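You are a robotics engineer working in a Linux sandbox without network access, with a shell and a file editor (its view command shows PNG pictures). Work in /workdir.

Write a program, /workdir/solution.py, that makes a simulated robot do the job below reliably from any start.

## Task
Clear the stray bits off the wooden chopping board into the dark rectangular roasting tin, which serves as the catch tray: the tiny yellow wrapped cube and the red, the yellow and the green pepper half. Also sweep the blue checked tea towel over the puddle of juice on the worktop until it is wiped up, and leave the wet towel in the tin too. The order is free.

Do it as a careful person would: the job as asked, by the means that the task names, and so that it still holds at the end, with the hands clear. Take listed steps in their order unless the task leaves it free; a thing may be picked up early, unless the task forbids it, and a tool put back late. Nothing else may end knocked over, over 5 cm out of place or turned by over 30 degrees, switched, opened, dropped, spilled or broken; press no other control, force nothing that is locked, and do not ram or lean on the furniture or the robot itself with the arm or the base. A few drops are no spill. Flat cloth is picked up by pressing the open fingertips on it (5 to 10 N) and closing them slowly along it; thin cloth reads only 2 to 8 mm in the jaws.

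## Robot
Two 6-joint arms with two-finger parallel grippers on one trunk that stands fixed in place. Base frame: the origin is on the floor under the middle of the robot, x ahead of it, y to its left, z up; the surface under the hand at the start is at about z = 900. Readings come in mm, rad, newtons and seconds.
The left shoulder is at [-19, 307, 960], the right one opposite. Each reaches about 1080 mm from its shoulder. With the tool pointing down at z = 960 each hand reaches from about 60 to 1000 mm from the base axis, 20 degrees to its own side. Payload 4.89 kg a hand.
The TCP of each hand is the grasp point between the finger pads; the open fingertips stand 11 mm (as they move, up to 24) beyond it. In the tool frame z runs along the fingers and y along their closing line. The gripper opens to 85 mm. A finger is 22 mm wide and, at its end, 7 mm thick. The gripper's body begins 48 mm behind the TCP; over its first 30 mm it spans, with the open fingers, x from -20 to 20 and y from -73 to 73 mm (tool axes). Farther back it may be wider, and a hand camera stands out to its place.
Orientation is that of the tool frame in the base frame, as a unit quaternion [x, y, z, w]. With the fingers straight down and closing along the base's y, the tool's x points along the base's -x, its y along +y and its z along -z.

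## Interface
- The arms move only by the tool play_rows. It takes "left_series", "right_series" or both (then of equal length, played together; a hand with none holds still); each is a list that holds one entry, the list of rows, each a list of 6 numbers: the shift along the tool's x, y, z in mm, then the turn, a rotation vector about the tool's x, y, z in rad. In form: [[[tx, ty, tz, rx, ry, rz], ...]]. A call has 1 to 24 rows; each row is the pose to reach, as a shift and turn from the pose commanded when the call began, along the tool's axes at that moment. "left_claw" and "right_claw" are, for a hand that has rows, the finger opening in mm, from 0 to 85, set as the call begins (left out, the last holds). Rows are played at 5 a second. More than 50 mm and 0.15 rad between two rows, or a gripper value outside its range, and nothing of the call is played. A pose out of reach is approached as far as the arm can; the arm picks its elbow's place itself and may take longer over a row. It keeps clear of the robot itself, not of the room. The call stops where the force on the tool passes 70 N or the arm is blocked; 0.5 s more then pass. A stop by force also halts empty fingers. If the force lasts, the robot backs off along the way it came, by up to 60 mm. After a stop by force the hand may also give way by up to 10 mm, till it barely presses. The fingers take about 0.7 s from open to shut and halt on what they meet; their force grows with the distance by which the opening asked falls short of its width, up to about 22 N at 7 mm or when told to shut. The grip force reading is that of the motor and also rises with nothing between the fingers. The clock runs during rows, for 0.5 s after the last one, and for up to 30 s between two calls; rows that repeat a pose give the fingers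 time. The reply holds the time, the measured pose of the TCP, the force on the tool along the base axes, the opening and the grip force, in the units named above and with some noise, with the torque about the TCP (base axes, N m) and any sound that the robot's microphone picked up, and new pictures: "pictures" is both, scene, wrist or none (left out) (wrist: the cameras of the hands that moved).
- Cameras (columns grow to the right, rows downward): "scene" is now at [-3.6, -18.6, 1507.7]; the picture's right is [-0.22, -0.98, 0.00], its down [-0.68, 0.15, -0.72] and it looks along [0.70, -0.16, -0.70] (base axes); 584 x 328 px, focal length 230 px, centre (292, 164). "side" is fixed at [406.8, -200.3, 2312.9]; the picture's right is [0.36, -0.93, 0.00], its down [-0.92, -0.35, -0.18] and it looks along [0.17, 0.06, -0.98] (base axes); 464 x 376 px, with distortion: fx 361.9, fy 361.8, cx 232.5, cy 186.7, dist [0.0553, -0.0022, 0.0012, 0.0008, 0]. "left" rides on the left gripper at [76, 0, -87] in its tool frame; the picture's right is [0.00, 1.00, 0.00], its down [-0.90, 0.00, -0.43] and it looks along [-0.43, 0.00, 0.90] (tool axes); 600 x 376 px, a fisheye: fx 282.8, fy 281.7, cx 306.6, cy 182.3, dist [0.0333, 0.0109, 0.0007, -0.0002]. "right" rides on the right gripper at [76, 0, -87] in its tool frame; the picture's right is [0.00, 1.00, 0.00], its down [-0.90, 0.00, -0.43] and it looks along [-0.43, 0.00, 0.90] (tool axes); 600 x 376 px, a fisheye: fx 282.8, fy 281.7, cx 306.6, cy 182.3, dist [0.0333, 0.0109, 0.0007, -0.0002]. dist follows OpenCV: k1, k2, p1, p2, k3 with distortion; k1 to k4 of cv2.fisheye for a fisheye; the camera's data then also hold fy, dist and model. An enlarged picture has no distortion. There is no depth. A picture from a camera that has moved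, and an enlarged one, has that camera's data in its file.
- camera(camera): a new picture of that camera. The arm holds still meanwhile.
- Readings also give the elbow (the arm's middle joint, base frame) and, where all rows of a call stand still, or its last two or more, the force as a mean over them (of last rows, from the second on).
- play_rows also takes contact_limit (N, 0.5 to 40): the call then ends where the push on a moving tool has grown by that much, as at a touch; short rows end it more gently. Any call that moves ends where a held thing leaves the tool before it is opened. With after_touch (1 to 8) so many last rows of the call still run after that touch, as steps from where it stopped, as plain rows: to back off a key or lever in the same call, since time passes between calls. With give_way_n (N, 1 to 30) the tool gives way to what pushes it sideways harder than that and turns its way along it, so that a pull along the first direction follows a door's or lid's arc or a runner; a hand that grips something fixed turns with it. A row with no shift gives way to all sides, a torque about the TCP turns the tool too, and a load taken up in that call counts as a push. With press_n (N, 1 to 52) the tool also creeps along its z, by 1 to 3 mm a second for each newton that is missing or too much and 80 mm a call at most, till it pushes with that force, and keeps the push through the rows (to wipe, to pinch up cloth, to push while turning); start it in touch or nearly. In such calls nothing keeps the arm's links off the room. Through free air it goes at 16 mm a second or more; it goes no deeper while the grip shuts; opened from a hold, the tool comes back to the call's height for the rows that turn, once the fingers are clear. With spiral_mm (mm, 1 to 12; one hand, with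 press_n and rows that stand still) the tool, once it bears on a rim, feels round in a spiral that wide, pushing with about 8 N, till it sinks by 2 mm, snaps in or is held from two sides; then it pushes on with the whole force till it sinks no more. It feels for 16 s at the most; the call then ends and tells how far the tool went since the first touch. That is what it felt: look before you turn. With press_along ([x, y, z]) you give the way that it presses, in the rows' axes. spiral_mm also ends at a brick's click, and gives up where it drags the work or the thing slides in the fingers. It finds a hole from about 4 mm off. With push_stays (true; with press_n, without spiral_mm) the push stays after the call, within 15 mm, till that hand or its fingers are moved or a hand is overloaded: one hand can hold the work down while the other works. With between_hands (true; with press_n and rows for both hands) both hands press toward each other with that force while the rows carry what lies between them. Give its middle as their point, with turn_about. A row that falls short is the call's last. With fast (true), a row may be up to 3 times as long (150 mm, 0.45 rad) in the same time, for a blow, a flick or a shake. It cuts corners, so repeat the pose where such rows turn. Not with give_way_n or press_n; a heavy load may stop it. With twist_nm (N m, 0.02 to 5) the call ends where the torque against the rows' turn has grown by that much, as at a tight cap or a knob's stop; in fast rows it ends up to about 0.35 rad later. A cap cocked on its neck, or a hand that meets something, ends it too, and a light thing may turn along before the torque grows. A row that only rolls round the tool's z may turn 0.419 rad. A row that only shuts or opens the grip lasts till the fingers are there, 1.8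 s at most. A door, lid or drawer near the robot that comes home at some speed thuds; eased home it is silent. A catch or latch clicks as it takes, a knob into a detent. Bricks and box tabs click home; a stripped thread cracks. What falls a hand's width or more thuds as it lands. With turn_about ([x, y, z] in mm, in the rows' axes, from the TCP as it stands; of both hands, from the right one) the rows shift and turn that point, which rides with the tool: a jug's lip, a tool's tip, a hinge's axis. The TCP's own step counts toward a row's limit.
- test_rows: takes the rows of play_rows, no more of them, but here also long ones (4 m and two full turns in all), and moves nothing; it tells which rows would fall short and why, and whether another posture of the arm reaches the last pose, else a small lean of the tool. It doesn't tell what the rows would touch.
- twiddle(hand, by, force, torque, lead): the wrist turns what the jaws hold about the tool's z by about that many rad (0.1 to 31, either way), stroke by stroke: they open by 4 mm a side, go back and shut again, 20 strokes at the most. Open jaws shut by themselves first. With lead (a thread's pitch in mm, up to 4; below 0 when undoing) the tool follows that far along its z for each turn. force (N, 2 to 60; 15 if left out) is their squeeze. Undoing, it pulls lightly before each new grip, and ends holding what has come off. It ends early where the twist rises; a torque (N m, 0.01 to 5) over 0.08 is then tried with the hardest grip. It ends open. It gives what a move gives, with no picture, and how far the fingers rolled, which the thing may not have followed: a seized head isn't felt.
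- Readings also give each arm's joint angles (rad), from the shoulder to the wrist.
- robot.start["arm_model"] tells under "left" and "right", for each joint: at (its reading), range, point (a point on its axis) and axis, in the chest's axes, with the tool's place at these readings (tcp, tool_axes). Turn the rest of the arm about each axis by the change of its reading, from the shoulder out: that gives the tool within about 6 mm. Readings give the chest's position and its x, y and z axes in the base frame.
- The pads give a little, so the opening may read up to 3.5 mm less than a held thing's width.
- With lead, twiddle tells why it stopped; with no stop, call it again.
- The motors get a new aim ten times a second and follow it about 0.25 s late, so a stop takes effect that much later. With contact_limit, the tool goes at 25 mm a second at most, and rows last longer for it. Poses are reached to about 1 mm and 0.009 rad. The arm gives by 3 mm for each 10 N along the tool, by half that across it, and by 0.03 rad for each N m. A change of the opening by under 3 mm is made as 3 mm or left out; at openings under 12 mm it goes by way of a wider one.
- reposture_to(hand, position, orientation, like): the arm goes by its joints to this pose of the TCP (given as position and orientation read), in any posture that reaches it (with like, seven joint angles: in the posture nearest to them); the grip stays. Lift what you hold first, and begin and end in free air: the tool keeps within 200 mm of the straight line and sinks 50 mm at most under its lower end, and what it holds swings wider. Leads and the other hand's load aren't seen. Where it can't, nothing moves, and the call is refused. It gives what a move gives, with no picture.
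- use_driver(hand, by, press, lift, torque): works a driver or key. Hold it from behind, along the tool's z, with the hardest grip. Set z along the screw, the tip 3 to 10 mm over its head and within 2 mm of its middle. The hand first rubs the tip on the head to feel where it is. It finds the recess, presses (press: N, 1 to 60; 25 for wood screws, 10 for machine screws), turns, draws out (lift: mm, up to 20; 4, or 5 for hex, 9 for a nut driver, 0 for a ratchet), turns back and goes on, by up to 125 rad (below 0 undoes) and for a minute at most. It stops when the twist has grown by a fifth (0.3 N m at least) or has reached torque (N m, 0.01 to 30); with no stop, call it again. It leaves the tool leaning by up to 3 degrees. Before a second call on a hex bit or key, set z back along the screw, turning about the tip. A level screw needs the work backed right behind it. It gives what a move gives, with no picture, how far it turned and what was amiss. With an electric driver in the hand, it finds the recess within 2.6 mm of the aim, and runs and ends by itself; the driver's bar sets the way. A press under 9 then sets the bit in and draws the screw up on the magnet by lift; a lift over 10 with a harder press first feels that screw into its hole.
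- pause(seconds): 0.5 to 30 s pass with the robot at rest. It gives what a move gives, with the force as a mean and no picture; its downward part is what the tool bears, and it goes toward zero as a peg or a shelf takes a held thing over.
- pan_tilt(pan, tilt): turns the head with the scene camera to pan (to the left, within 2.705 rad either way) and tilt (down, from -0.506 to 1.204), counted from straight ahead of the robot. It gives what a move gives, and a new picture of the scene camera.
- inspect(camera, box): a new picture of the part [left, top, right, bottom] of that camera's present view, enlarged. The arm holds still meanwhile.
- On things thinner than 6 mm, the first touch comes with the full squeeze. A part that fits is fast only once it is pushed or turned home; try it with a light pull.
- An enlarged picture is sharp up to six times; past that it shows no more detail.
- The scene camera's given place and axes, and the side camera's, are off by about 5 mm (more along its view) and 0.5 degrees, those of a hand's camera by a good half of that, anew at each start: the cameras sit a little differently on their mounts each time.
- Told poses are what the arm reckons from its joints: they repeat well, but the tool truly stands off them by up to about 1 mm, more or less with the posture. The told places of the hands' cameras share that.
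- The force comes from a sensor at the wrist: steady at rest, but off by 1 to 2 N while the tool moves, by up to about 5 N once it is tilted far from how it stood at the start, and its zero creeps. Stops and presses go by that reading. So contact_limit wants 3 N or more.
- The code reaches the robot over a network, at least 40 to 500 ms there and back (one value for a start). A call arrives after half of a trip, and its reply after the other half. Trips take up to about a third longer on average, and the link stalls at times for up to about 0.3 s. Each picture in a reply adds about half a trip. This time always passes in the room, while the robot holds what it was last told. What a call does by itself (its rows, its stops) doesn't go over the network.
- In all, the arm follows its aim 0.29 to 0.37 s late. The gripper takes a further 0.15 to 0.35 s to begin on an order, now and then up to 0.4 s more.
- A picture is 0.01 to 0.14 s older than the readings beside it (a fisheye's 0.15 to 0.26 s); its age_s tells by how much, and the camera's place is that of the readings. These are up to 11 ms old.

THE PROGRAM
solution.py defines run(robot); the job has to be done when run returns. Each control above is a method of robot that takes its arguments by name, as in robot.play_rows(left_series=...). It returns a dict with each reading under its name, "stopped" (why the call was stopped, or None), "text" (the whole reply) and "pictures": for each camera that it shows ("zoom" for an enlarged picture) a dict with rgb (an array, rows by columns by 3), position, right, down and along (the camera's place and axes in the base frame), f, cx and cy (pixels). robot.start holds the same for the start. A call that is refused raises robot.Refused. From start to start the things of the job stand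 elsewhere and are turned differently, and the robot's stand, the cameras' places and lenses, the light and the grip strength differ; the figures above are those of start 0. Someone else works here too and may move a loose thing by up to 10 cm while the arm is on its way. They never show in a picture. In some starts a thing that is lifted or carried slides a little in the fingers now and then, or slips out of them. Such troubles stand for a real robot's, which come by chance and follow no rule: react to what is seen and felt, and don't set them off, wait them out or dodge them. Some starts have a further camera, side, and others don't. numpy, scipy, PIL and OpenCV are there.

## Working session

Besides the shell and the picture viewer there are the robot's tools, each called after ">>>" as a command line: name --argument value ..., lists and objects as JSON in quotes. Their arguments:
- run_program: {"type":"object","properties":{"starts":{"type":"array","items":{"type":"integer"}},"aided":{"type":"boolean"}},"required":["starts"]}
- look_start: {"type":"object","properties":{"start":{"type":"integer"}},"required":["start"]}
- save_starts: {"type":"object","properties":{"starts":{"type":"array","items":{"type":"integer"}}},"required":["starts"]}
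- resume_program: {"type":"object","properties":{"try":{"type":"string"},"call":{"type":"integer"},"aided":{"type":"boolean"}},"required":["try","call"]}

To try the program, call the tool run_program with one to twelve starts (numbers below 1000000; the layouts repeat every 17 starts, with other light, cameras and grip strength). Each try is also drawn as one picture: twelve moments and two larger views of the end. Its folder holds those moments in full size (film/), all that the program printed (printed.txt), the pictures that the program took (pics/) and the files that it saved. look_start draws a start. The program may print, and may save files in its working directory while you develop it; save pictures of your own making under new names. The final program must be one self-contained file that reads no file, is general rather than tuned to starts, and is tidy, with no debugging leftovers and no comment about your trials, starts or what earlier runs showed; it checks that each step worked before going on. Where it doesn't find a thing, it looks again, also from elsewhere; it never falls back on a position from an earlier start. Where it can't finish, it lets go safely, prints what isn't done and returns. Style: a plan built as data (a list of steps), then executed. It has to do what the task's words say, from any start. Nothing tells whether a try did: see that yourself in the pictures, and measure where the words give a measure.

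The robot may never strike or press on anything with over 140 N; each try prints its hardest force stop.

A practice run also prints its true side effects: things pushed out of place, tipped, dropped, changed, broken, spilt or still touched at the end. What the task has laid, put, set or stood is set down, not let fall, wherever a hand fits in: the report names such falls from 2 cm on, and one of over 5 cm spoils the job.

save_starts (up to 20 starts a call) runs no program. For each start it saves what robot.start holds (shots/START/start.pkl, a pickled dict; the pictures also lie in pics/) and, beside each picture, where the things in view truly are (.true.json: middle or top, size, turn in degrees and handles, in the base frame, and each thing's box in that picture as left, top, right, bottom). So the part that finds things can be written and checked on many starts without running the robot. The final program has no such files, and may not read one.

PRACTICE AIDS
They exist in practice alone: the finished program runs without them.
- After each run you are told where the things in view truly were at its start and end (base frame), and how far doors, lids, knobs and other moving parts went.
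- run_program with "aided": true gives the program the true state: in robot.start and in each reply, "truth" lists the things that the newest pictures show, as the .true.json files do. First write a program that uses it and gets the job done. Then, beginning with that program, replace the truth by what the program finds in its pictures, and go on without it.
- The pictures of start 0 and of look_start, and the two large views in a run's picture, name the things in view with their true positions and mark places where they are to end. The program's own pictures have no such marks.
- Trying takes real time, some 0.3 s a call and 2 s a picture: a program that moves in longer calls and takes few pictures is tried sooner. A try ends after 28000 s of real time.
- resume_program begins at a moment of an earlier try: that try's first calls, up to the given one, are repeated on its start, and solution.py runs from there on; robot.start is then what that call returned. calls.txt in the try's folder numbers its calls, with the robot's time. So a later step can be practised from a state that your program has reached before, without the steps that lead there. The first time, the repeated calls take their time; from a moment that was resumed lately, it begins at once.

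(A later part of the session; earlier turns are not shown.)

>>> run_program --starts '[2,3,4,5,10,11,12,13,14]'

```text
start 2: the program crashed; ended at 52 s after 30 calls; force stops 0; side effects: stock cube is still touched; picture: runs/012_start2/film.png
truly, at the start (base frame, mm): green pepper half middle [769.0, -227.0, 936.0], turned 174.0 degrees; roasting tin middle [390.0, -200.0, 932.0], turned -90.0 degrees; red pepper half middle [635.0, -250.0, 934.0], turned 135.0 degrees; yellow pepper half middle [588.0, -153.0, 933.0], turned 2.0 degrees; stock cube middle [644.0, -343.0, 923.0], turned 73.0 degrees; tea towel middle [690.0, -632.0, 903.0], its own corners [[853.0, -752.0, 901.0], [851.0, -747.0, 903.0], [844.0, -748.0, 904.0], [840.0, -747.0, 906.0]], 26% lying open; spring onion middle [380.0, 198.0, 904.0], turned -90.0 degrees; spring onion middle [452.0, 247.0, 904.0], turned -90.0 degrees; spring onion middle [425.0, 314.0, 905.0], turned -90.0 degrees; oil bowl middle [717.0, -394.0, 937.0], turned -90.0 degrees; chopping board middle [698.0, -250.0, 909.0], turned -78.0 degrees; sea bream middle [712.0, -2.0, 920.0]; sea bream middle [725.0, 90.0, 919.0]
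truly, at the end (base frame, mm): green pepper half middle [769.0, -227.0, 936.0], turned 174.0 degrees; roasting tin middle [391.0, -200.0, 932.0], turned -89.0 degrees; red pepper half middle [635.0, -250.0, 934.0], turned 135.0 degrees; yellow pepper half middle [588.0, -153.0, 933.0], turned 2.0 degrees; stock cube middle [643.0, -343.0, 924.0], turned 72.0 degrees; tea towel middle [690.0, -632.0, 903.0], its own corners [[853.0, -752.0, 901.0], [851.0, -747.0, 903.0], [844.0, -748.0, 904.0], [840.0, -747.0, 906.0]], 26% lying open; oil bowl middle [717.0, -394.0, 937.0], turned -90.0 degrees; chopping board middle [698.0, -250.0, 909.0], turned -78.0 degrees; wrapped cucumber middle [876.0, -359.0, 937.0], turned -158.0 degrees; yam middle [896.0, -180.0, 943.0], turned -95.0 degrees; lemon juice bottle middle [841.0, -74.0, 946.0], turned -79.0 degrees; serving platter middle [951.0, -196.0, 910.0], turned -85.0 degrees; sea bream middle [712.0, -2.0, 920.0]; salt bowl middle [940.0, -530.0, 919.0], turned -90.0 degrees; plantain middle [986.0, -208.0, 937.0], turned -85.0 degrees; bottle cap middle [892.0, -63.0, 951.0], turned -79.0 degrees
truly, parts that move: kitchen scale tare button slides from 0 (shut) to 2 (open) mm: -0 at the start, -0 to -0 on the way, -0 at the end
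scenario bit -55
Traceback (most recent call last):
  File "solution.py", line 1165, in run
    _run(_Robot(robot))
    ~~~~^^^^^^^^^^^^^^^
  File "solution.py", line 1104, in run
    step.action()
    ~~~~~~~~~~~^^
  File "solution.py", line 1161, in <lambda>
    st.action = (lambda a, t: lambda: (print("==", t, file=_LOG), a()))(st.action, st.title)
                                                                  ~^^
  File "solution.py", line 796, in clear
    grip_height = self.pick(bit, failures)
  File "solution.py", line 1132, in g
    r = f(*a, **k)
  File "solution.py", line 847, in pick
    return grip_height if self.carry_bit(arm.position[:2], rotation, 18) else None
                          ~~~~~~~~~~~~~~^^^^^^^^^^^^^^^^^^^^^^^^^^^^^^^^
  File "solution.py", line 858, in carry_bit
    arrived = self.arm.move([*place, self.worktop + CARRY_HEIGHT], rotation, step)
  File "solution.py", line 1195, in hooked_move
    if (kind == "bit" and h != TOWEL or kind == "carry" and h == TOWEL) and job.in_tin(position) and not job.in_tin(arm.position):
                                                                            ~~~~~~~~~~^^^^^^^^^^
  File "solution.py", line 704, in in_tin
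    return self.tin.depth(place) > 15
           ~~~~~~~~~~~~~~^^^^^^^
  File "solution.py", line 88, in depth
    return (np.array(self.size) / 2 - np.abs(self.to_local(points))).min(axis=-1)
                                             ~~~~~~~~~~~~~^^^^^^^^
  File "solution.py", line 84, in to_local
    return (np.asarray(points) - self.centre) @ self.axes.T
            ~~~~~~~~~~~~~~~~~~~^~~~~~~~~~~~~
ValueError: operands could not be broadcast together with shapes (3,) (2,)

start 3: the program crashed; ended at 70 s after 31 calls; force stops 0; side effects: stock cube is still touched; picture: runs/012_start3/film.png
truly, at the start (base frame, mm): green pepper half middle [767.0, -295.0, 936.0], turned -148.0 degrees; roasting tin middle [390.0, -250.0, 932.0], turned -90.0 degrees; red pepper half middle [625.0, -319.0, 934.0], turned 31.0 degrees; yellow pepper half middle [593.0, -198.0, 933.0], turned -86.0 degrees; stock cube middle [644.0, -439.0, 923.0], turned 101.0 degrees; tea towel middle [690.0, -682.0, 903.0], its own corners [[853.0, -802.0, 901.0], [851.0, -797.0, 903.0], [844.0, -798.0, 904.0], [840.0, -797.0, 906.0]], 26% lying open; spring onion middle [380.0, 148.0, 904.0], turned -90.0 degrees; spring onion middle [452.0, 197.0, 904.0], turned -90.0 degrees; spring onion middle [425.0, 264.0, 905.0], turned -90.0 degrees; oil bowl middle [717.0, -444.0, 937.0], turned -90.0 degrees; chopping board middle [698.0, -300.0, 909.0], turned -78.0 degrees; sea bream middle [725.0, 40.0, 919.0]; sea bream middle [712.0, -52.0, 920.0]
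truly, at the end (base frame, mm): green pepper half middle [767.0, -295.0, 936.0], turned -148.0 degrees; roasting tin middle [395.0, -252.0, 932.0], turned -88.0 degrees; red pepper half middle [625.0, -319.0, 934.0], turned 31.0 degrees; yellow pepper half middle [593.0, -198.0, 933.0], turned -86.0 degrees; stock cube middle [644.0, -440.0, 923.0], turned 96.0 degrees; tea towel middle [690.0, -682.0, 903.0], its own corners [[853.0, -802.0, 901.0], [851.0, -797.0, 903.0], [844.0, -798.0, 904.0], [840.0, -797.0, 906.0]], 26% lying open; oil bowl middle [717.0, -444.0, 937.0], turned -90.0 degrees; chopping board middle [698.0, -300.0, 909.0], turned -78.0 degrees; wrapped cucumber middle [876.0, -409.0, 937.0], turned -158.0 degrees; yam middle [896.0, -230.0, 943.0], turned -95.0 degrees; salt bowl middle [940.0, -580.0, 919.0], turned -90.0 degrees; serving platter middle [951.0, -246.0, 910.0], turned -85.0 degrees; lemon juice bottle middle [841.0, -124.0, 946.0], turned -79.0 degrees; plantain middle [986.0, -258.0, 937.0], turned -85.0 degrees; spring onion middle [425.0, 264.0, 905.0], turned -90.0 degrees; sea bream middle [712.0, -52.0, 920.0]
truly, parts that move: kitchen scale tare button slides from 0 (shut) to 2 (open) mm: -0 at the start, -0 to -0 on the way, -0 at the end
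scenario bit -25
Traceback (most recent call last):
  File "solution.py", line 1165, in run
    _run(_Robot(robot))
    ~~~~^^^^^^^^^^^^^^^
  File "solution.py", line 1104, in run
    step.action()
    ~~~~~~~~~~~^^
  File "solution.py", line 1161, in <lambda>
    st.action = (lambda a, t: lambda: (print("==", t, file=_LOG), a()))(st.action, st.title)
                                                                  ~^^
  File "solution.py", line 796, in clear
    grip_height = self.pick(bit, failures)
  File "solution.py", line 1132, in g
    r = f(*a, **k)
  File "solution.py", line 847, in pick
    return grip_height if self.carry_bit(arm.position[:2], rotation, 18) else None
                          ~~~~~~~~~~~~~~^^^^^^^^^^^^^^^^^^^^^^^^^^^^^^^^
  File "solution.py", line 858, in carry_bit
    arrived = self.arm.move([*place, self.worktop + CARRY_HEIGHT], rotation, step)
  File "solution.py", line 1195, in hooked_move
    if (kind == "bit" and h != TOWEL or kind == "carry" and h == TOWEL) and job.in_tin(position) and not job.in_tin(arm.position):
                                                                            ~~~~~~~~~~^^^^^^^^^^
  File "solution.py", line 704, in in_tin
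    return self.tin.depth(place) > 15
           ~~~~~~~~~~~~~~^^^^^^^
  File "solution.py", line 88, in depth
    return (np.array(self.size) / 2 - np.abs(self.to_local(points))).min(axis=-1)
                                             ~~~~~~~~~~~~~^^^^^^^^
  File "solution.py", line 84, in to_local
    return (np.asarray(points) - self.centre) @ self.axes.T
            ~~~~~~~~~~~~~~~~~~~^~~~~~~~~~~~~
ValueError: operands could not be broadcast together with shapes (3,) (2,)

start 4: the program crashed; ended at 63 s after 31 calls; force stops 0; side effects: stock cube is still touched; picture: runs/012_start4/film.png
truly, at the start (base frame, mm): green pepper half middle [767.0, -295.0, 936.0], turned -148.0 degrees; roasting tin middle [390.0, -250.0, 932.0], turned -90.0 degrees; red pepper half middle [617.0, -335.0, 934.0], turned -97.0 degrees; yellow pepper half middle [681.0, -179.0, 933.0], turned -90.0 degrees; stock cube middle [578.0, -242.0, 923.0], turned 17.0 degrees; tea towel middle [690.0, -682.0, 903.0], its own corners [[853.0, -802.0, 901.0], [851.0, -797.0, 903.0], [844.0, -798.0, 904.0], [840.0, -797.0, 906.0]], 26% lying open; spring onion middle [380.0, 148.0, 904.0], turned -90.0 degrees; spring onion middle [452.0, 197.0, 904.0], turned -90.0 degrees; sea bream middle [712.0, -52.0, 920.0]; sea bream middle [725.0, 40.0, 919.0]; spring onion middle [425.0, 264.0, 905.0], turned -90.0 degrees; baking dish middle [745.0, -4.0, 931.0], turned -82.0 degrees; top sea bream middle [787.0, -24.0, 928.0]; lemon juice bottle middle [841.0, -124.0, 946.0], turned -79.0 degrees
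truly, at the end (base frame, mm): green pepper half middle [767.0, -295.0, 936.0], turned -148.0 degrees; roasting tin middle [394.0, -252.0, 932.0], turned -89.0 degrees; red pepper half middle [617.0, -335.0, 934.0], turned -97.0 degrees; yellow pepper half middle [681.0, -179.0, 933.0], turned -90.0 degrees; stock cube middle [578.0, -242.0, 924.0], turned 15.0 degrees; tea towel middle [690.0, -682.0, 903.0], its own corners [[853.0, -802.0, 901.0], [851.0, -797.0, 903.0], [844.0, -798.0, 904.0], [840.0, -797.0, 906.0]], 26% lying open; chopping board middle [698.0, -300.0, 909.0], turned -78.0 degrees; sea bream middle [712.0, -52.0, 920.0]; oil bowl middle [717.0, -444.0, 937.0], turned -90.0 degrees; lemon juice bottle middle [841.0, -124.0, 946.0], turned -79.0 degrees; baking dish middle [745.0, -4.0, 931.0], turned -82.0 degrees; top sea bream middle [787.0, -24.0, 928.0]; yam middle [896.0, -230.0, 943.0], turned -95.0 degrees; sea bream middle [725.0, 40.0, 919.0]; bottle cap middle [892.0, -113.0, 951.0], turned -79.0 degrees; wrapped cucumber middle [876.0, -409.0, 937.0], turned -158.0 degrees
truly, parts that move: kitchen scale tare button slides from 0 (shut) to 2 (open) mm: -0 at the start, -0 to -0 on the way, -0 at the end
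scenario bit -3
Traceback (most recent call last):
  File "solution.py", line 1165, in run
    _run(_Robot(robot))
    ~~~~^^^^^^^^^^^^^^^
  File "solution.py", line 1104, in run
    step.action()
    ~~~~~~~~~~~^^
  File "solution.py", line 1161, in <lambda>
    st.action = (lambda a, t: lambda: (print("==", t, file=_LOG), a()))(st.action, st.title)
                                                                  ~^^
  File "solution.py", line 796, in clear
    grip_height = self.pick(bit, failures)
  File "solution.py", line 1132, in g
    r = f(*a, **k)
  File "solution.py", line 847, in pick
    return grip_height if self.carry_bit(arm.position[:2], rotation, 18) else None
                          ~~~~~~~~~~~~~~^^^^^^^^^^^^^^^^^^^^^^^^^^^^^^^^
  File "solution.py", line 858, in carry_bit
    arrived = self.arm.move([*place, self.worktop + CARRY_HEIGHT], rotation, step)
  File "solution.py", line 1195, in hooked_move
    if (kind == "bit" and h != TOWEL or kind == "carry" and h == TOWEL) and job.in_tin(position) and not job.in_tin(arm.position):
                                                                            ~~~~~~~~~~^^^^^^^^^^
  File "solution.py", line 704, in in_tin
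    return self.tin.depth(place) > 15
           ~~~~~~~~~~~~~~^^^^^^^
  File "solution.py", line 88, in depth
    return (np.array(self.size) / 2 - np.abs(self.to_local(points))).min(axis=-1)
                                             ~~~~~~~~~~~~~^^^^^^^^
  File "solution.py", line 84, in to_local
    return (np.asarray(points) - self.centre) @ self.axes.T
            ~~~~~~~~~~~~~~~~~~~^~~~~~~~~~~~~
ValueError: operands could not be broadcast together with shapes (3,) (2,)

start 5: the program crashed; ended at 139 s after 61 calls; force stops 0; side effects: tea towel is still touched; picture: runs/012_start5/film.png
truly, at the start (base frame, mm): green pepper half middle [767.0, -295.0, 936.0], turned -148.0 degrees; roasting tin middle [390.0, -250.0, 932.0], turned -90.0 degrees; red pepper half middle [621.0, -319.0, 934.0], turned 145.0 degrees; yellow pepper half middle [681.0, -179.0, 933.0], turned -90.0 degrees; stock cube middle [630.0, -485.0, 923.0], turned 109.0 degrees; tea towel middle [690.0, -682.0, 903.0], its own corners [[853.0, -802.0, 901.0], [851.0, -797.0, 903.0], [844.0, -798.0, 904.0], [840.0, -797.0, 906.0]], 26% lying open; chopping board middle [698.0, -300.0, 909.0], turned -78.0 degrees; spring onion middle [380.0, 148.0, 904.0], turned -90.0 degrees; oil bowl middle [717.0, -444.0, 937.0], turned -90.0 degrees; spring onion middle [452.0, 197.0, 904.0], turned -90.0 degrees; spring onion middle [425.0, 264.0, 905.0], turned -90.0 degrees
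truly, at the end (base frame, mm): green pepper half middle [767.0, -295.0, 936.0], turned -148.0 degrees; roasting tin middle [395.0, -252.0, 932.0], turned -88.0 degrees; red pepper half middle [429.0, -335.0, 920.0], turned 150.0 degrees; yellow pepper half middle [681.0, -179.0, 933.0], turned -90.0 degrees; stock cube middle [630.0, -485.0, 923.0], turned 109.0 degrees; tea towel middle [479.0, -672.0, 907.0], its own corners [[640.0, -783.0, 901.0], [636.0, -775.0, 903.0], [627.0, -778.0, 904.0], [621.0, -778.0, 906.0]], 22% lying open; kitchen scale middle [490.0, -970.0, 909.0], turned -86.0 degrees; top pan unit pan drawer middle [496.0, -954.0, 770.0], slid to 0.0 (shut 0.0, open 475.0); oil bowl middle [717.0, -444.0, 937.0], turned -90.0 degrees; spring onion middle [425.0, 264.0, 905.0], turned -90.0 degrees; sunflower oil bottle middle [790.0, -910.0, 1036.0], turned -70.0 degrees; teaspoon middle [410.0, 450.0, 907.0], turned -82.0 degrees; spring onion middle [452.0, 197.0, 904.0], turned -90.0 degrees; spring onion middle [380.0, 148.0, 904.0], turned -90.0 degrees; pastry brush middle [490.0, 470.0, 906.0], turned -75.0 degrees; chopping board middle [698.0, -300.0, 909.0], turned -78.0 degrees
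truly, parts that move: kitchen scale tare button slides from 0 (shut) to 2 (open) mm: -0 at the start, -0 to -0 on the way, -0 at the end; right middle cupboard door turns from 0 (shut) to 108 (open) degrees: 0 at the start, 0 to 0 on the way, 0 at the end; top pan unit pan drawer slides from 0 (shut) to 475 (open) mm: 0 at the start, 0 to 0 on the way, 0 at the end
scenario carry -10
Traceback (most recent call last):
  File "solution.py", line 1165, in run
    _run(_Robot(robot))
    ~~~~^^^^^^^^^^^^^^^
  File "solution.py", line 1104, in run
    step.action()
    ~~~~~~~~~~~^^
  File "solution.py", line 1161, in <lambda>
    st.action = (lambda a, t: lambda: (print("==", t, file=_LOG), a()))(st.action, st.title)
                                                                  ~^^
  File "solution.py", line 1030, in wipe
    self.carry_towel(self.tin.centre, 0.0)
    ~~~~~~~~~~~~~~~~^^^^^^^^^^^^^^^^^^^^^^
  File "solution.py", line 980, in carry_towel
    arrived = arm.move(position, attitude(heading), step=22, settle=2)
  File "solution.py", line 1195, in hooked_move
    if (kind == "bit" and h != TOWEL or kind == "carry" and h == TOWEL) and job.in_tin(position) and not job.in_tin(arm.position):
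                                                                            ~~~~~~~~~~^^^^^^^^^^
  File "solution.py", line 704, in in_tin
    return self.tin.depth(place) > 15
           ~~~~~~~~~~~~~~^^^^^^^
  File "solution.py", line 88, in depth
    return (np.array(self.size) / 2 - np.abs(self.to_local(points))).min(axis=-1)
                                             ~~~~~~~~~~~~~^^^^^^^^
  File "solution.py", line 84, in to_local
    return (np.asarray(points) - self.centre) @ self.axes.T
            ~~~~~~~~~~~~~~~~~~~^~~~~~~~~~~~~
ValueError: operands could not be broadcast together with shapes (3,) (2,)

start 10: the program crashed; ended at 117 s after 60 calls; force stops 0; side effects: tea towel is still touched; picture: runs/012_start10/film.png
truly, at the start (base frame, mm): green pepper half middle [767.0, -245.0, 936.0], turned -148.0 degrees; roasting tin middle [369.0, -293.0, 932.0], turned -89.0 degrees; red pepper half middle [626.0, -223.0, 934.0], turned -46.0 degrees; yellow pepper half middle [681.0, -129.0, 933.0], turned -90.0 degrees; stock cube middle [620.0, -358.0, 923.0], turned -131.0 degrees; tea towel middle [690.0, -632.0, 903.0], its own corners [[853.0, -752.0, 901.0], [851.0, -747.0, 903.0], [844.0, -748.0, 904.0], [839.0, -748.0, 906.0]], 26% lying open; spring onion middle [380.0, 198.0, 904.0], turned -90.0 degrees; spring onion middle [452.0, 247.0, 904.0], turned -90.0 degrees; oil bowl middle [717.0, -394.0, 937.0], turned -90.0 degrees; spring onion middle [425.0, 314.0, 905.0], turned -90.0 degrees; sea bream middle [712.0, -2.0, 920.0]; chopping board middle [698.0, -250.0, 909.0], turned -78.0 degrees; sea bream middle [725.0, 90.0, 919.0]
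truly, at the end (base frame, mm): green pepper half middle [767.0, -245.0, 936.0], turned -148.0 degrees; roasting tin middle [390.0, -301.0, 932.0], turned -85.0 degrees; red pepper half middle [433.0, -382.0, 920.0], turned -106.0 degrees; yellow pepper half middle [681.0, -129.0, 933.0], turned -90.0 degrees; stock cube middle [620.0, -358.0, 923.0], turned -131.0 degrees; tea towel middle [478.0, -622.0, 906.0], its own corners [[634.0, -738.0, 901.0], [631.0, -733.0, 903.0], [623.0, -734.0, 904.0], [617.0, -734.0, 906.0]], 23% lying open; kitchen scale middle [490.0, -920.0, 909.0], turned -86.0 degrees; top pan unit pan drawer middle [496.0, -904.0, 770.0], slid to 0.0 (shut 0.0, open 475.0); oil bowl middle [717.0, -394.0, 937.0], turned -90.0 degrees; spring onion middle [425.0, 314.0, 905.0], turned -90.0 degrees; spring onion middle [452.0, 247.0, 904.0], turned -90.0 degrees; spring onion middle [380.0, 198.0, 904.0], turned -90.0 degrees; sunflower oil bottle middle [790.0, -860.0, 1036.0], turned -70.0 degrees; teaspoon middle [410.0, 500.0, 907.0], turned -82.0 degrees; chopping board middle [698.0, -250.0, 909.0], turned -78.0 degrees
truly, parts that move: kitchen scale tare button slides from 0 (shut) to 2 (open) mm: -0 at the start, -0 to -0 on the way, -0 at the end; top pan unit pan drawer slides from 0 (shut) to 475 (open) mm: 0 at the start, 0 to 0 on the way, 0 at the end
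scenario carry -110
Traceback (most recent call last):
  File "solution.py", line 1165, in run
    _run(_Robot(robot))
    ~~~~^^^^^^^^^^^^^^^
  File "solution.py", line 1104, in run
    step.action()
    ~~~~~~~~~~~^^
  File "solution.py", line 1161, in <lambda>
    st.action = (lambda a, t: lambda: (print("==", t, file=_LOG), a()))(st.action, st.title)
                                                                  ~^^
  File "solution.py", line 1030, in wipe
    self.carry_towel(self.tin.centre, 0.0)
    ~~~~~~~~~~~~~~~~^^^^^^^^^^^^^^^^^^^^^^
  File "solution.py", line 980, in carry_towel
    arrived = arm.move(position, attitude(heading), step=22, settle=2)
  File "solution.py", line 1195, in hooked_move
    if (kind == "bit" and h != TOWEL or kind == "carry" and h == TOWEL) and job.in_tin(position) and not job.in_tin(arm.position):
                                                                            ~~~~~~~~~~^^^^^^^^^^
  File "solution.py", line 704, in in_tin
    return self.tin.depth(place) > 15
           ~~~~~~~~~~~~~~^^^^^^^
  File "solution.py", line 88, in depth
    return (np.array(self.size) / 2 - np.abs(self.to_local(points))).min(axis=-1)
                                             ~~~~~~~~~~~~~^^^^^^^^
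  File "solution.py", line 84, in to_local
    return (np.asarray(points) - self.centre) @ self.axes.T
            ~~~~~~~~~~~~~~~~~~~^~~~~~~~~~~~~
ValueError: operands could not be broadcast together with shapes (3,) (2,)

start 11: the program ran to its end; ended at 246 s after 103 calls; force stops 0; side effects: none; picture: runs/012_start11/film.png
truly, at the start (base frame, mm): green pepper half middle [767.0, -295.0, 936.0], turned -148.0 degrees; roasting tin middle [374.0, -229.0, 932.0], turned -86.0 degrees; red pepper half middle [640.0, -333.0, 934.0], turned -10.0 degrees; yellow pepper half middle [681.0, -179.0, 933.0], turned -90.0 degrees; stock cube middle [630.0, -410.0, 923.0], turned -90.0 degrees; tea towel middle [690.0, -682.0, 903.0], its own corners [[853.0, -802.0, 901.0], [851.0, -797.0, 903.0], [844.0, -798.0, 904.0], [839.0, -798.0, 906.0]], 26% lying open; spring onion middle [380.0, 148.0, 904.0], turned -90.0 degrees; spring onion middle [452.0, 197.0, 904.0], turned -90.0 degrees; spring onion middle [425.0, 264.0, 905.0], turned -90.0 degrees; oil bowl middle [717.0, -444.0, 937.0], turned -90.0 degrees; chopping board middle [698.0, -300.0, 909.0], turned -78.0 degrees; sea bream middle [712.0, -52.0, 920.0]; sea bream middle [725.0, 40.0, 919.0]
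truly, at the end (base frame, mm): green pepper half middle [767.0, -295.0, 936.0], turned -148.0 degrees; roasting tin middle [383.0, -232.0, 932.0], turned -83.0 degrees; red pepper half middle [439.0, -323.0, 920.0], turned -26.0 degrees; yellow pepper half middle [681.0, -179.0, 933.0], turned -90.0 degrees; stock cube middle [630.0, -410.0, 923.0], turned -90.0 degrees; tea towel middle [376.0, -243.0, 935.0], its own corners [[394.0, -122.0, 905.0], [422.0, -189.0, 905.0], [425.0, -191.0, 905.0], [426.0, -190.0, 907.0]], 13% lying open; spring onion middle [425.0, 264.0, 905.0], turned -90.0 degrees; teaspoon middle [410.0, 450.0, 907.0], turned -82.0 degrees; spring onion middle [452.0, 197.0, 904.0], turned -90.0 degrees; spring onion middle [380.0, 148.0, 904.0], turned -90.0 degrees; pastry brush middle [490.0, 470.0, 906.0], turned -75.0 degrees
truly, parts that move: kitchen scale tare button slides from 0 (shut) to 2 (open) mm: -0 at the start, -0 to -0 on the way, -0 at the end; top pan unit pan drawer slides from 0 (shut) to 475 (open) mm: 0 at the start, 0 to 0 on the way, 0 at the end
scenario lift 120
All steps are done.

start 12: the program ran to its end; ended at 196 s after 82 calls; force stops 0; side effects: none; picture: runs/012_start12/film.png
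truly, at the start (base frame, mm): green pepper half middle [767.0, -295.0, 936.0], turned -148.0 degrees; roasting tin middle [390.0, -250.0, 932.0], turned -90.0 degrees; red pepper half middle [614.0, -265.0, 934.0], turned -90.0 degrees; yellow pepper half middle [703.0, -186.0, 933.0], turned -88.0 degrees; stock cube middle [669.0, -339.0, 923.0], turned -27.0 degrees; tea towel middle [690.0, -682.0, 903.0], its own corners [[853.0, -802.0, 901.0], [851.0, -797.0, 903.0], [844.0, -798.0, 904.0], [839.0, -798.0, 906.0]], 26% lying open; oil bowl middle [717.0, -444.0, 937.0], turned -90.0 degrees; spring onion middle [380.0, 148.0, 904.0], turned -90.0 degrees; spring onion middle [452.0, 197.0, 904.0], turned -90.0 degrees; chopping board middle [698.0, -300.0, 909.0], turned -78.0 degrees; spring onion middle [425.0, 264.0, 905.0], turned -90.0 degrees; wrapped cucumber middle [876.0, -409.0, 937.0], turned -158.0 degrees
truly, at the end (base frame, mm): green pepper half middle [767.0, -295.0, 936.0], turned -148.0 degrees; roasting tin middle [395.0, -252.0, 932.0], turned -88.0 degrees; red pepper half middle [431.0, -336.0, 920.0], turned -109.0 degrees; yellow pepper half middle [703.0, -186.0, 933.0], turned -88.0 degrees; stock cube middle [669.0, -339.0, 923.0], turned -27.0 degrees; tea towel middle [380.0, -259.0, 932.0], its own corners [[412.0, -283.0, 905.0], [416.0, -228.0, 914.0], [424.0, -223.0, 919.0], [420.0, -213.0, 919.0]], 11% lying open; spring onion middle [425.0, 264.0, 905.0], turned -90.0 degrees; teaspoon middle [410.0, 450.0, 907.0], turned -82.0 degrees; spring onion middle [452.0, 197.0, 904.0], turned -90.0 degrees; spring onion middle [380.0, 148.0, 904.0], turned -90.0 degrees; pastry brush middle [490.0, 470.0, 906.0], turned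 -75.0 degrees
truly, parts that move: kitchen scale tare button slides from 0 (shut) to 2 (open) mm: -0 at the start, -0 to -0 on the way, -0 at the end; right middle cupboard door turns from 0 (shut) to 108 (open) degrees: 0 at the start, 0 to 0 on the way, 0 at the end; top pan unit pan drawer slides from 0 (shut) to 475 (open) mm: 0 at the start, 0 to 0 on the way, 0 at the end
scenario drag 0.5
All steps are done.

start 13: the program ran to its end; ended at 328 s after 137 calls; force stops 0; side effects: none; picture: runs/012_start13/film.png
truly, at the start (base frame, mm): green pepper half middle [817.0, -395.0, 936.0], turned -148.0 degrees; roasting tin middle [413.0, -293.0, 932.0], turned 87.0 degrees; red pepper half middle [687.0, -377.0, 934.0], turned -96.0 degrees; yellow pepper half middle [752.0, -281.0, 933.0], turned 91.0 degrees; stock cube middle [658.0, -467.0, 923.0], turned -22.0 degrees; tea towel middle [740.0, -782.0, 903.0], its own corners [[903.0, -902.0, 901.0], [901.0, -897.0, 903.0], [894.0, -898.0, 904.0], [890.0, -897.0, 906.0]], 26% lying open; spring onion middle [430.0, 48.0, 904.0], turned -90.0 degrees; spring onion middle [502.0, 97.0, 904.0], turned -90.0 degrees; spring onion middle [475.0, 164.0, 905.0], turned -90.0 degrees; teaspoon middle [460.0, 350.0, 907.0], turned -82.0 degrees
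truly, at the end (base frame, mm): green pepper half middle [817.0, -395.0, 936.0], turned -148.0 degrees; roasting tin middle [413.0, -293.0, 932.0], turned 87.0 degrees; red pepper half middle [356.0, -376.0, 920.0], turned -114.0 degrees; yellow pepper half middle [752.0, -281.0, 933.0], turned 91.0 degrees; stock cube middle [449.0, -388.0, 909.0], turned -4.0 degrees; tea towel middle [417.0, -328.0, 935.0], its own corners [[374.0, -299.0, 905.0], [465.0, -249.0, 906.0], [477.0, -260.0, 906.0], [479.0, -249.0, 906.0]], 10% lying open; teaspoon middle [460.0, 350.0, 907.0], turned -82.0 degrees; pastry brush middle [540.0, 370.0, 906.0], turned -75.0 degrees; spring onion middle [475.0, 164.0, 905.0], turned -90.0 degrees
truly, parts that move: kitchen scale tare button slides from 0 (shut) to 2 (open) mm: -0 at the start, -0 to -0 on the way, -0 at the end; right middle cupboard door turns from 0 (shut) to 108 (open) degrees: 0 at the start, 0 to 0 on the way, 0 at the end; top pan unit pan drawer slides from 0 (shut) to 475 (open) mm: 0 at the start, 0 to 0 on the way, 0 at the end
scenario nowipe 0
Not done: wipe up the puddle (row 1 steps farther than a row can; nothing moved); lay the towel in the tin (row 1 steps farther than a row can; nothing moved)

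start 14: the program ran to its end; ended at 247 s after 136 calls; force stops 0; side effects: none; picture: runs/012_start14/film.png
truly, at the start (base frame, mm): green pepper half middle [772.0, -252.0, 936.0], turned 87.0 degrees; roasting tin middle [390.0, -250.0, 932.0], turned -90.0 degrees; red pepper half middle [590.0, -205.0, 934.0], turned 170.0 degrees; yellow pepper half middle [679.0, -233.0, 933.0], turned -5.0 degrees; stock cube middle [632.0, -477.0, 923.0], turned 53.0 degrees; tea towel middle [690.0, -682.0, 903.0], its own corners [[853.0, -802.0, 901.0], [851.0, -797.0, 903.0], [844.0, -798.0, 904.0], [840.0, -797.0, 906.0]], 26% lying open; spring onion middle [380.0, 148.0, 904.0], turned -90.0 degrees; spring onion middle [452.0, 197.0, 904.0], turned -90.0 degrees; spring onion middle [425.0, 264.0, 905.0], turned -90.0 degrees; sea bream middle [725.0, 40.0, 919.0]; sea bream middle [712.0, -52.0, 920.0]; baking dish middle [745.0, -4.0, 931.0], turned -82.0 degrees; top sea bream middle [787.0, -24.0, 928.0]; chopping board middle [698.0, -300.0, 909.0], turned -78.0 degrees; oil bowl middle [717.0, -444.0, 937.0], turned -90.0 degrees
truly, at the end (base frame, mm): green pepper half middle [772.0, -252.0, 936.0], turned 87.0 degrees; roasting tin middle [394.0, -252.0, 932.0], turned -89.0 degrees; red pepper half middle [339.0, -336.0, 920.0], turned 151.0 degrees; yellow pepper half middle [679.0, -233.0, 933.0], turned -5.0 degrees; stock cube middle [432.0, -342.0, 909.0], turned -2.0 degrees; tea towel middle [391.0, -247.0, 932.0], its own corners [[510.0, -320.0, 906.0], [443.0, -281.0, 906.0], [459.0, -286.0, 907.0], [458.0, -293.0, 906.0]], 14% lying open; spring onion middle [425.0, 264.0, 905.0], turned -90.0 degrees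; teaspoon middle [410.0, 450.0, 907.0], turned -82.0 degrees; spring onion middle [452.0, 197.0, 904.0], turned -90.0 degrees; spring onion middle [380.0, 148.0, 904.0], turned -90.0 degrees; pastry brush middle [490.0, 470.0, 906.0], turned -75.0 degrees
truly, parts that move: kitchen scale tare button slides from 0 (shut) to 2 (open) mm: -0 at the start, -0 to -0 on the way, -0 at the end; right middle cupboard door turns from 0 (shut) to 108 (open) degrees: 0 at the start, 0 to 0 on the way, 0 at the end; top pan unit pan drawer slides from 0 (shut) to 475 (open) mm: 0 at the start, 0 to 0 on the way, 0 at the end
scenario nowipe 1
Not done: wipe up the puddle (the towel could not be picked up); see that the worktop is dry (the towel could not be picked up)
```

```bash
cd /workdir; grep -v "(pk" runs/012_start13/trace.txt | grep -A75 "== wipe" | cut -c1-150 | sed 's/stopped in row/st/; s/(right hand)://' | tail -62
```

```text
70 t 143.4 [691.5, -774.4, 922.6] yaw -1 F [1.1, -1.1, 7.0] op 48.4 g 1.6 {'press': 7.0, 'claw': 48.0}  
71 t 145.7 [691.6, -774.7, 925.1] yaw -1 F [0.7, 0.7, 7.3] op 30.0 g 2.8 {'press': 7.0, 'claw': 32.0}  
72 t 148.5 [691.4, -774.5, 925.6] yaw -1 F [1.1, -0.9, 7.1] op 16.0 g 4.5 {'press': 7.0, 'claw': 16.0}  
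73 t 150.5 [691.8, -774.7, 925.8] yaw -1 F [-0.4, -0.1, 7.6] op 13.7 g 35.0 {'press': 7.0, 'claw': 0.0}  
74 t 155.2 [643.8, -774.2, 1304.6] yaw -1 F [0.0, -0.6, -0.4] op 5.1 g 35.8   
75 t 170.4 [644.4, -773.9, 969.1] yaw -1 F [0.0, 0.0, 1.6] op 5.1 g 36.0 {'contact': 4}  
76 t 173.2 [644.5, -774.4, 952.9] yaw -1 F [-0.2, -0.6, 3.5] op 5.1 g 35.9 {'contact': 4} st 10  TOUCH 
77 t 175.3 [644.1, -774.3, 952.0] yaw -1 F [0.2, 0.2, 0.3] op 60.1 g 0.2 {'claw': 60.0}  
78 t 177.5 [644.2, -773.9, 1020.7] yaw -1 F [0.3, -0.1, 0.0] op 60.1 g 0.1   
== lay the towel in the tin
79 t 182.1 [406.4, -298.0, 1251.1] yaw 0 F [0.5, -0.5, 0.2] op 84.6 g 0.1 {'claw': 85.0}  
80 inspect {'camera': 'right', 'box': [142, 0, 470, 252]}
   # find_tin -> Rect([406.0, -297.0], 88) 
   # find_towel -> None 
   # towel_is_in_tin -> False 
81 t 186.8 [533.3, -773.6, 1230.2] yaw 0 F [-1.1, 0.8, 0.0] op 84.6 g 0.0 {'claw': 85.0}  
82 inspect {'camera': 'right', 'box': [135, 0, 477, 217]}
   # find_towel -> Patch([636.0, -773.0], a18144) 
   # choose_pinch -> [[638.0, -768.0], 0.12] 
83 t 189.8 [637.3, -768.4, 1043.9] yaw 7 F [0.3, -0.6, 0.3] op 84.6 g 0.1 {'claw': 85.0}  
84 camera {'camera': 'right'}
85 t 196.4 [637.9, -768.5, 920.5] yaw 7 F [-0.1, -0.1, 2.7] op 85.0 g 0.7 {'contact': 4} st 11  TOUCH 
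86 t 197.9 [637.9, -768.5, 918.5] yaw 7 F [0.2, -0.7, 5.7] op 85.4 g 2.1 {'press': 7.0, 'claw': 85.0}  
87 t 200.1 [638.2, -769.2, 921.8] yaw 7 F [-0.1, -2.3, 7.9] op 71.8 g 3.5 {'press': 7.0, 'claw': 72.7}  
88 t 202.1 [638.4, -769.3, 924.7] yaw 7 F [0.0, -2.3, 8.6] op 60.1 g 3.3 {'press': 7.0, 'claw': 60.3}  
89 t 205.1 [638.0, -768.8, 926.8] yaw 7 F [0.4, -1.7, 8.8] op 48.4 g 3.0 {'press': 7.0, 'claw': 48.0}  
90 t 207.2 [638.2, -768.3, 929.2] yaw 7 F [-1.1, -1.8, 7.8] op 32.4 g 3.9 {'press': 7.0, 'claw': 32.0}  
91 t 209.6 [638.3, -768.0, 931.8] yaw 7 F [-0.3, -0.5, 7.2] op 17.6 g 11.0 {'press': 7.0, 'claw': 16.0}  
92 t 211.5 [637.9, -769.1, 933.4] yaw 7 F [-0.6, -0.6, 8.4] op 12.1 g 33.2 {'press': 7.0, 'claw': 0.0}  
93 t 216.2 [638.8, -770.8, 1308.1] yaw 7 F [0.6, -0.7, -0.2] op 10.5 g 28.3   
94 t 231.6 [639.4, -770.6, 967.8] yaw 7 F [0.4, -0.5, 0.1] op 10.5 g 28.3 {'contact': 4}  
95 t 235.9 [638.5, -770.7, 937.9] yaw 7 F [0.2, 0.1, 2.6] op 10.5 g 28.5 {'contact': 4} st 18  TOUCH 
96 t 238.0 [638.4, -771.1, 937.2] yaw 7 F [0.3, -0.4, 0.3] op 60.5 g 0.0 {'claw': 60.0}  
97 t 240.4 [638.8, -771.1, 1020.1] yaw 7 F [0.0, -0.4, 0.1] op 60.5 g 0.1   
== see that the worktop is dry
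98 t 243.2 [450.1, -749.7, 1150.8] yaw 0 F [0.5, -0.5, 0.5] op 85.0 g 0.0 {'claw': 85.0}  
99 inspect {'camera': 'right', 'box': [198, 7, 415, 217]}
100 inspect {'camera': 'right', 'box': [204, 9, 410, 209]}
   # juice_left -> 4312.00 
101 t 245.8 [524.3, -772.1, 1229.7] yaw 0 F [-0.7, 0.3, -0.1] op 85.0 g 0.1 {'claw': 85.0}  
102 inspect {'camera': 'right', 'box': [137, 0, 477, 219]}
   # find_towel -> Patch([657.0, -770.0], a19484) 
   # choose_pinch -> [[694.0, -745.0], 0.11] 
103 t 248.9 [694.7, -744.4, 1045.0] yaw 6 F [-0.3, -0.3, 0.6] op 85.0 g 0.0 {'claw': 85.0}  
104 camera {'camera': 'right'}
105 t 255.2 [694.0, -745.1, 922.1] yaw 6 F [0.4, -0.1, 2.7] op 85.0 g 0.1 {'contact': 4} st 10  TOUCH 
106 t 256.8 [693.8, -746.4, 920.2] yaw 6 F [0.6, -0.4, 5.1] op 85.4 g 0.7 {'press': 7.0, 'claw': 85.0}  
107 t 258.9 [693.5, -745.8, 923.0] yaw 6 F [0.5, -1.4, 7.1] op 72.5 g 3.7 {'press': 7.0, 'claw': 72.7}  
108 t 261.1 [693.6, -746.2, 926.2] yaw 6 F [0.3, -2.1, 6.7] op 60.1 g 3.2 {'press': 7.0, 'claw': 60.3}  
109 t 263.5 [693.7, -746.2, 928.5] yaw 7 F [-0.6, -1.3, 7.3] op 48.4 g 3.6 {'press': 7.0, 'claw': 48.0}  
110 t 265.6 [693.6, -746.2, 930.7] yaw 7 F [1.0, -0.8, 7.6] op 31.2 g 6.0 {'press': 7.0, 'claw': 32.0}  
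111 t 268.0 [693.4, -746.1, 933.2] yaw 7 F [1.0, -0.9, 6.4] op 19.1 g 16.8 {'press': 7.0, 'claw': 16.0}  
112 t 269.9 [693.9, -746.5, 934.6] yaw 7 F [0.6, -0.4, 6.6] op 14.4 g 33.6 {'press': 7.0, 'claw': 0.0}  
113 camera {'camera': 'scene'}
   # find_tin -> Rect([411.0, -302.0], 87) 
114 t 273.5 [526.6, -778.2, 936.4] yaw 7 F [2.2, 0.4, 6.1] op 13.7 g 30.9 {'press': 6.0}  
115 t 275.8 [410.1, -778.7, 937.3] yaw 7 F [2.0, 0.0, 5.3] op 13.7 g 30.6 {'press': 6.0}  
116 t 278.2 [523.9, -752.9, 936.0] yaw 7 F [-1.8, -1.0, 5.7] op 13.7 g 31.1 {'press': 6.0}  
117 t 280.5 [412.2, -751.9, 936.5] yaw 7 F [1.4, -0.7, 6.0] op 13.7 g 30.9 {'press': 6.0}  
118 t 282.9 [525.1, -725.7, 936.4] yaw 7 F [-1.5, -1.2, 5.1] op 13.7 g 30.7 {'press': 6.0}  
119 t 285.2 [411.0, -724.2, 936.4] yaw 7 F [2.3, -0.2, 6.9] op 13.7 g 30.9 {'press': 6.0}  
120 t 287.6 [524.6, -779.7, 936.3] yaw 7 F [-2.2, -0.2, 5.1] op 13.7 g 30.5 {'press': 6.0}  
```

```bash
cd /workdir && grep -v "(pk" runs/012_start14/trace.txt | grep -A48 "DROP" | cut -c1-150 | sed 's/stopped in row/st/; s/(right hand)://'; echo; grep -E "find_tin" runs/012_start10/trace.txt
```

```text
   !! DROP towel
80 t 163.3 [388.2, -254.9, 1220.5] yaw 0 F [-0.2, -0.1, 0.1] op 45.2 g 0.0 {'claw': 45.0}  
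81 t 165.6 [388.4, -254.7, 1220.4] yaw 0 F [-0.3, -0.5, 0.4] op 0.0 g 33.7 {'claw': 0.0}  
82 t 167.7 [388.4, -254.7, 1220.4] yaw 0 F [-0.3, -0.5, 0.4] op 60.4 g 0.1 {'claw': 60.0}  
83 t 169.6 [388.2, -254.9, 1250.4] yaw 0 F [-0.6, 0.1, -0.6] op 85.2 g 0.1 {'claw': 85.0}  
84 inspect {'camera': 'right', 'box': [142, 0, 470, 251]}
   # find_towel -> Patch([385.0, -251.0], a36752) 
   # choose_pinch -> [[384.0, -251.0], 0.03] 
85 t 172.5 [384.1, -251.0, 1045.5] yaw 1 F [-1.0, 0.1, 1.2] op 85.2 g 0.2 {'claw': 85.0}  
86 camera {'camera': 'right'}
87 t 175.4 [389.0, -254.7, 1250.6] yaw 0 F [-0.7, -0.1, -0.2] op 85.2 g 0.1 {'claw': 85.0}  
88 inspect {'camera': 'right', 'box': [142, 0, 471, 253]}
   # find_towel -> Patch([386.0, -251.0], a37304) 
   # choose_pinch -> [[386.0, -251.0], 0.03] 
89 t 178.3 [385.6, -249.9, 1045.7] yaw 1 F [-0.2, -0.6, 0.3] op 85.2 g 0.2 {'claw': 85.0}  
90 camera {'camera': 'right'}
91 t 181.2 [388.7, -255.3, 1250.5] yaw 0 F [-0.7, -0.2, -0.2] op 85.2 g 0.0 {'claw': 85.0}  
92 inspect {'camera': 'right', 'box': [140, 0, 469, 251]}
   # find_towel -> Patch([385.0, -252.0], a36692) 
   # choose_pinch -> [[384.0, -253.0], 0.03] 
93 t 184.1 [384.5, -253.2, 1045.7] yaw 1 F [-0.6, -0.2, 0.2] op 85.2 g 0.0 {'claw': 85.0}  
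94 camera {'camera': 'right'}
95 t 186.9 [388.3, -254.6, 1250.0] yaw 0 F [0.0, 0.2, -0.5] op 85.2 g 0.1 {'claw': 85.0}  
96 inspect {'camera': 'right', 'box': [142, 0, 470, 253]}
   # find_towel -> Patch([386.0, -251.0], a37200) 
   # choose_pinch -> [[386.0, -251.0], 0.03] 
97 t 189.8 [386.7, -251.4, 1046.0] yaw 1 F [0.1, 0.0, 0.2] op 85.2 g 0.1 {'claw': 85.0}  
98 camera {'camera': 'right'}
99 t 192.7 [388.4, -253.6, 1250.3] yaw 0 F [-0.1, 0.4, -0.3] op 85.2 g 0.0 {'claw': 85.0}  
100 inspect {'camera': 'right', 'box': [142, 0, 470, 252]}
   # find_towel -> Patch([386.0, -251.0], a37240) 
   # choose_pinch -> [[386.0, -251.0], 0.03] 
101 t 195.7 [386.5, -251.4, 1045.4] yaw 2 F [-0.5, 0.0, 0.4] op 85.2 g 0.0 {'claw': 85.0}  
102 camera {'camera': 'right'}
103 t 198.6 [387.6, -254.2, 1250.8] yaw 0 F [-0.4, -0.5, 0.1] op 85.2 g 0.1 {'claw': 85.0}  
104 inspect {'camera': 'right', 'box': [142, 0, 470, 251]}
   # find_towel -> Patch([386.0, -251.0], a37276) 
   # choose_pinch -> [[386.0, -251.0], 0.03] 
105 t 201.5 [386.1, -250.8, 1045.0] yaw 2 F [-0.3, 0.3, 0.4] op 85.2 g 0.0 {'claw': 85.0}  
106 camera {'camera': 'right'}
== lay the towel in the tin
107 t 204.3 [387.8, -254.9, 1250.8] yaw 0 F [-0.1, -0.4, -0.1] op 85.2 g 0.0 {'claw': 85.0}  
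108 inspect {'camera': 'right', 'box': [142, 0, 470, 250]}
   # find_tin -> Rect([388.0, -255.0], 92) 
   # find_towel -> Patch([377.0, -251.0], a28180) 
   # towel_is_in_tin -> True 
== see that the worktop is dry
109 t 208.6 [410.4, -649.8, 1150.6] yaw 0 F [-0.3, 0.4, 0.3] op 85.2 g 0.0 {'claw': 85.0}  
110 inspect {'camera': 'right', 'box': [199, 9, 415, 220]}

   # find_tin -> Rect([363.0, -286.0], 91) 
   # find_tin -> Rect([383.0, -305.0], 96) 
   # find_tin -> Rect([384.0, -306.0], 96) 
   # find_tin -> Rect([387.0, -310.0], 93) 
   # find_tin -> Rect([387.0, -308.0], 93) 
   # find_tin -> Rect([384.0, -306.0], 96) 
   # find_tin -> Rect([389.0, -312.0], 95) 
```

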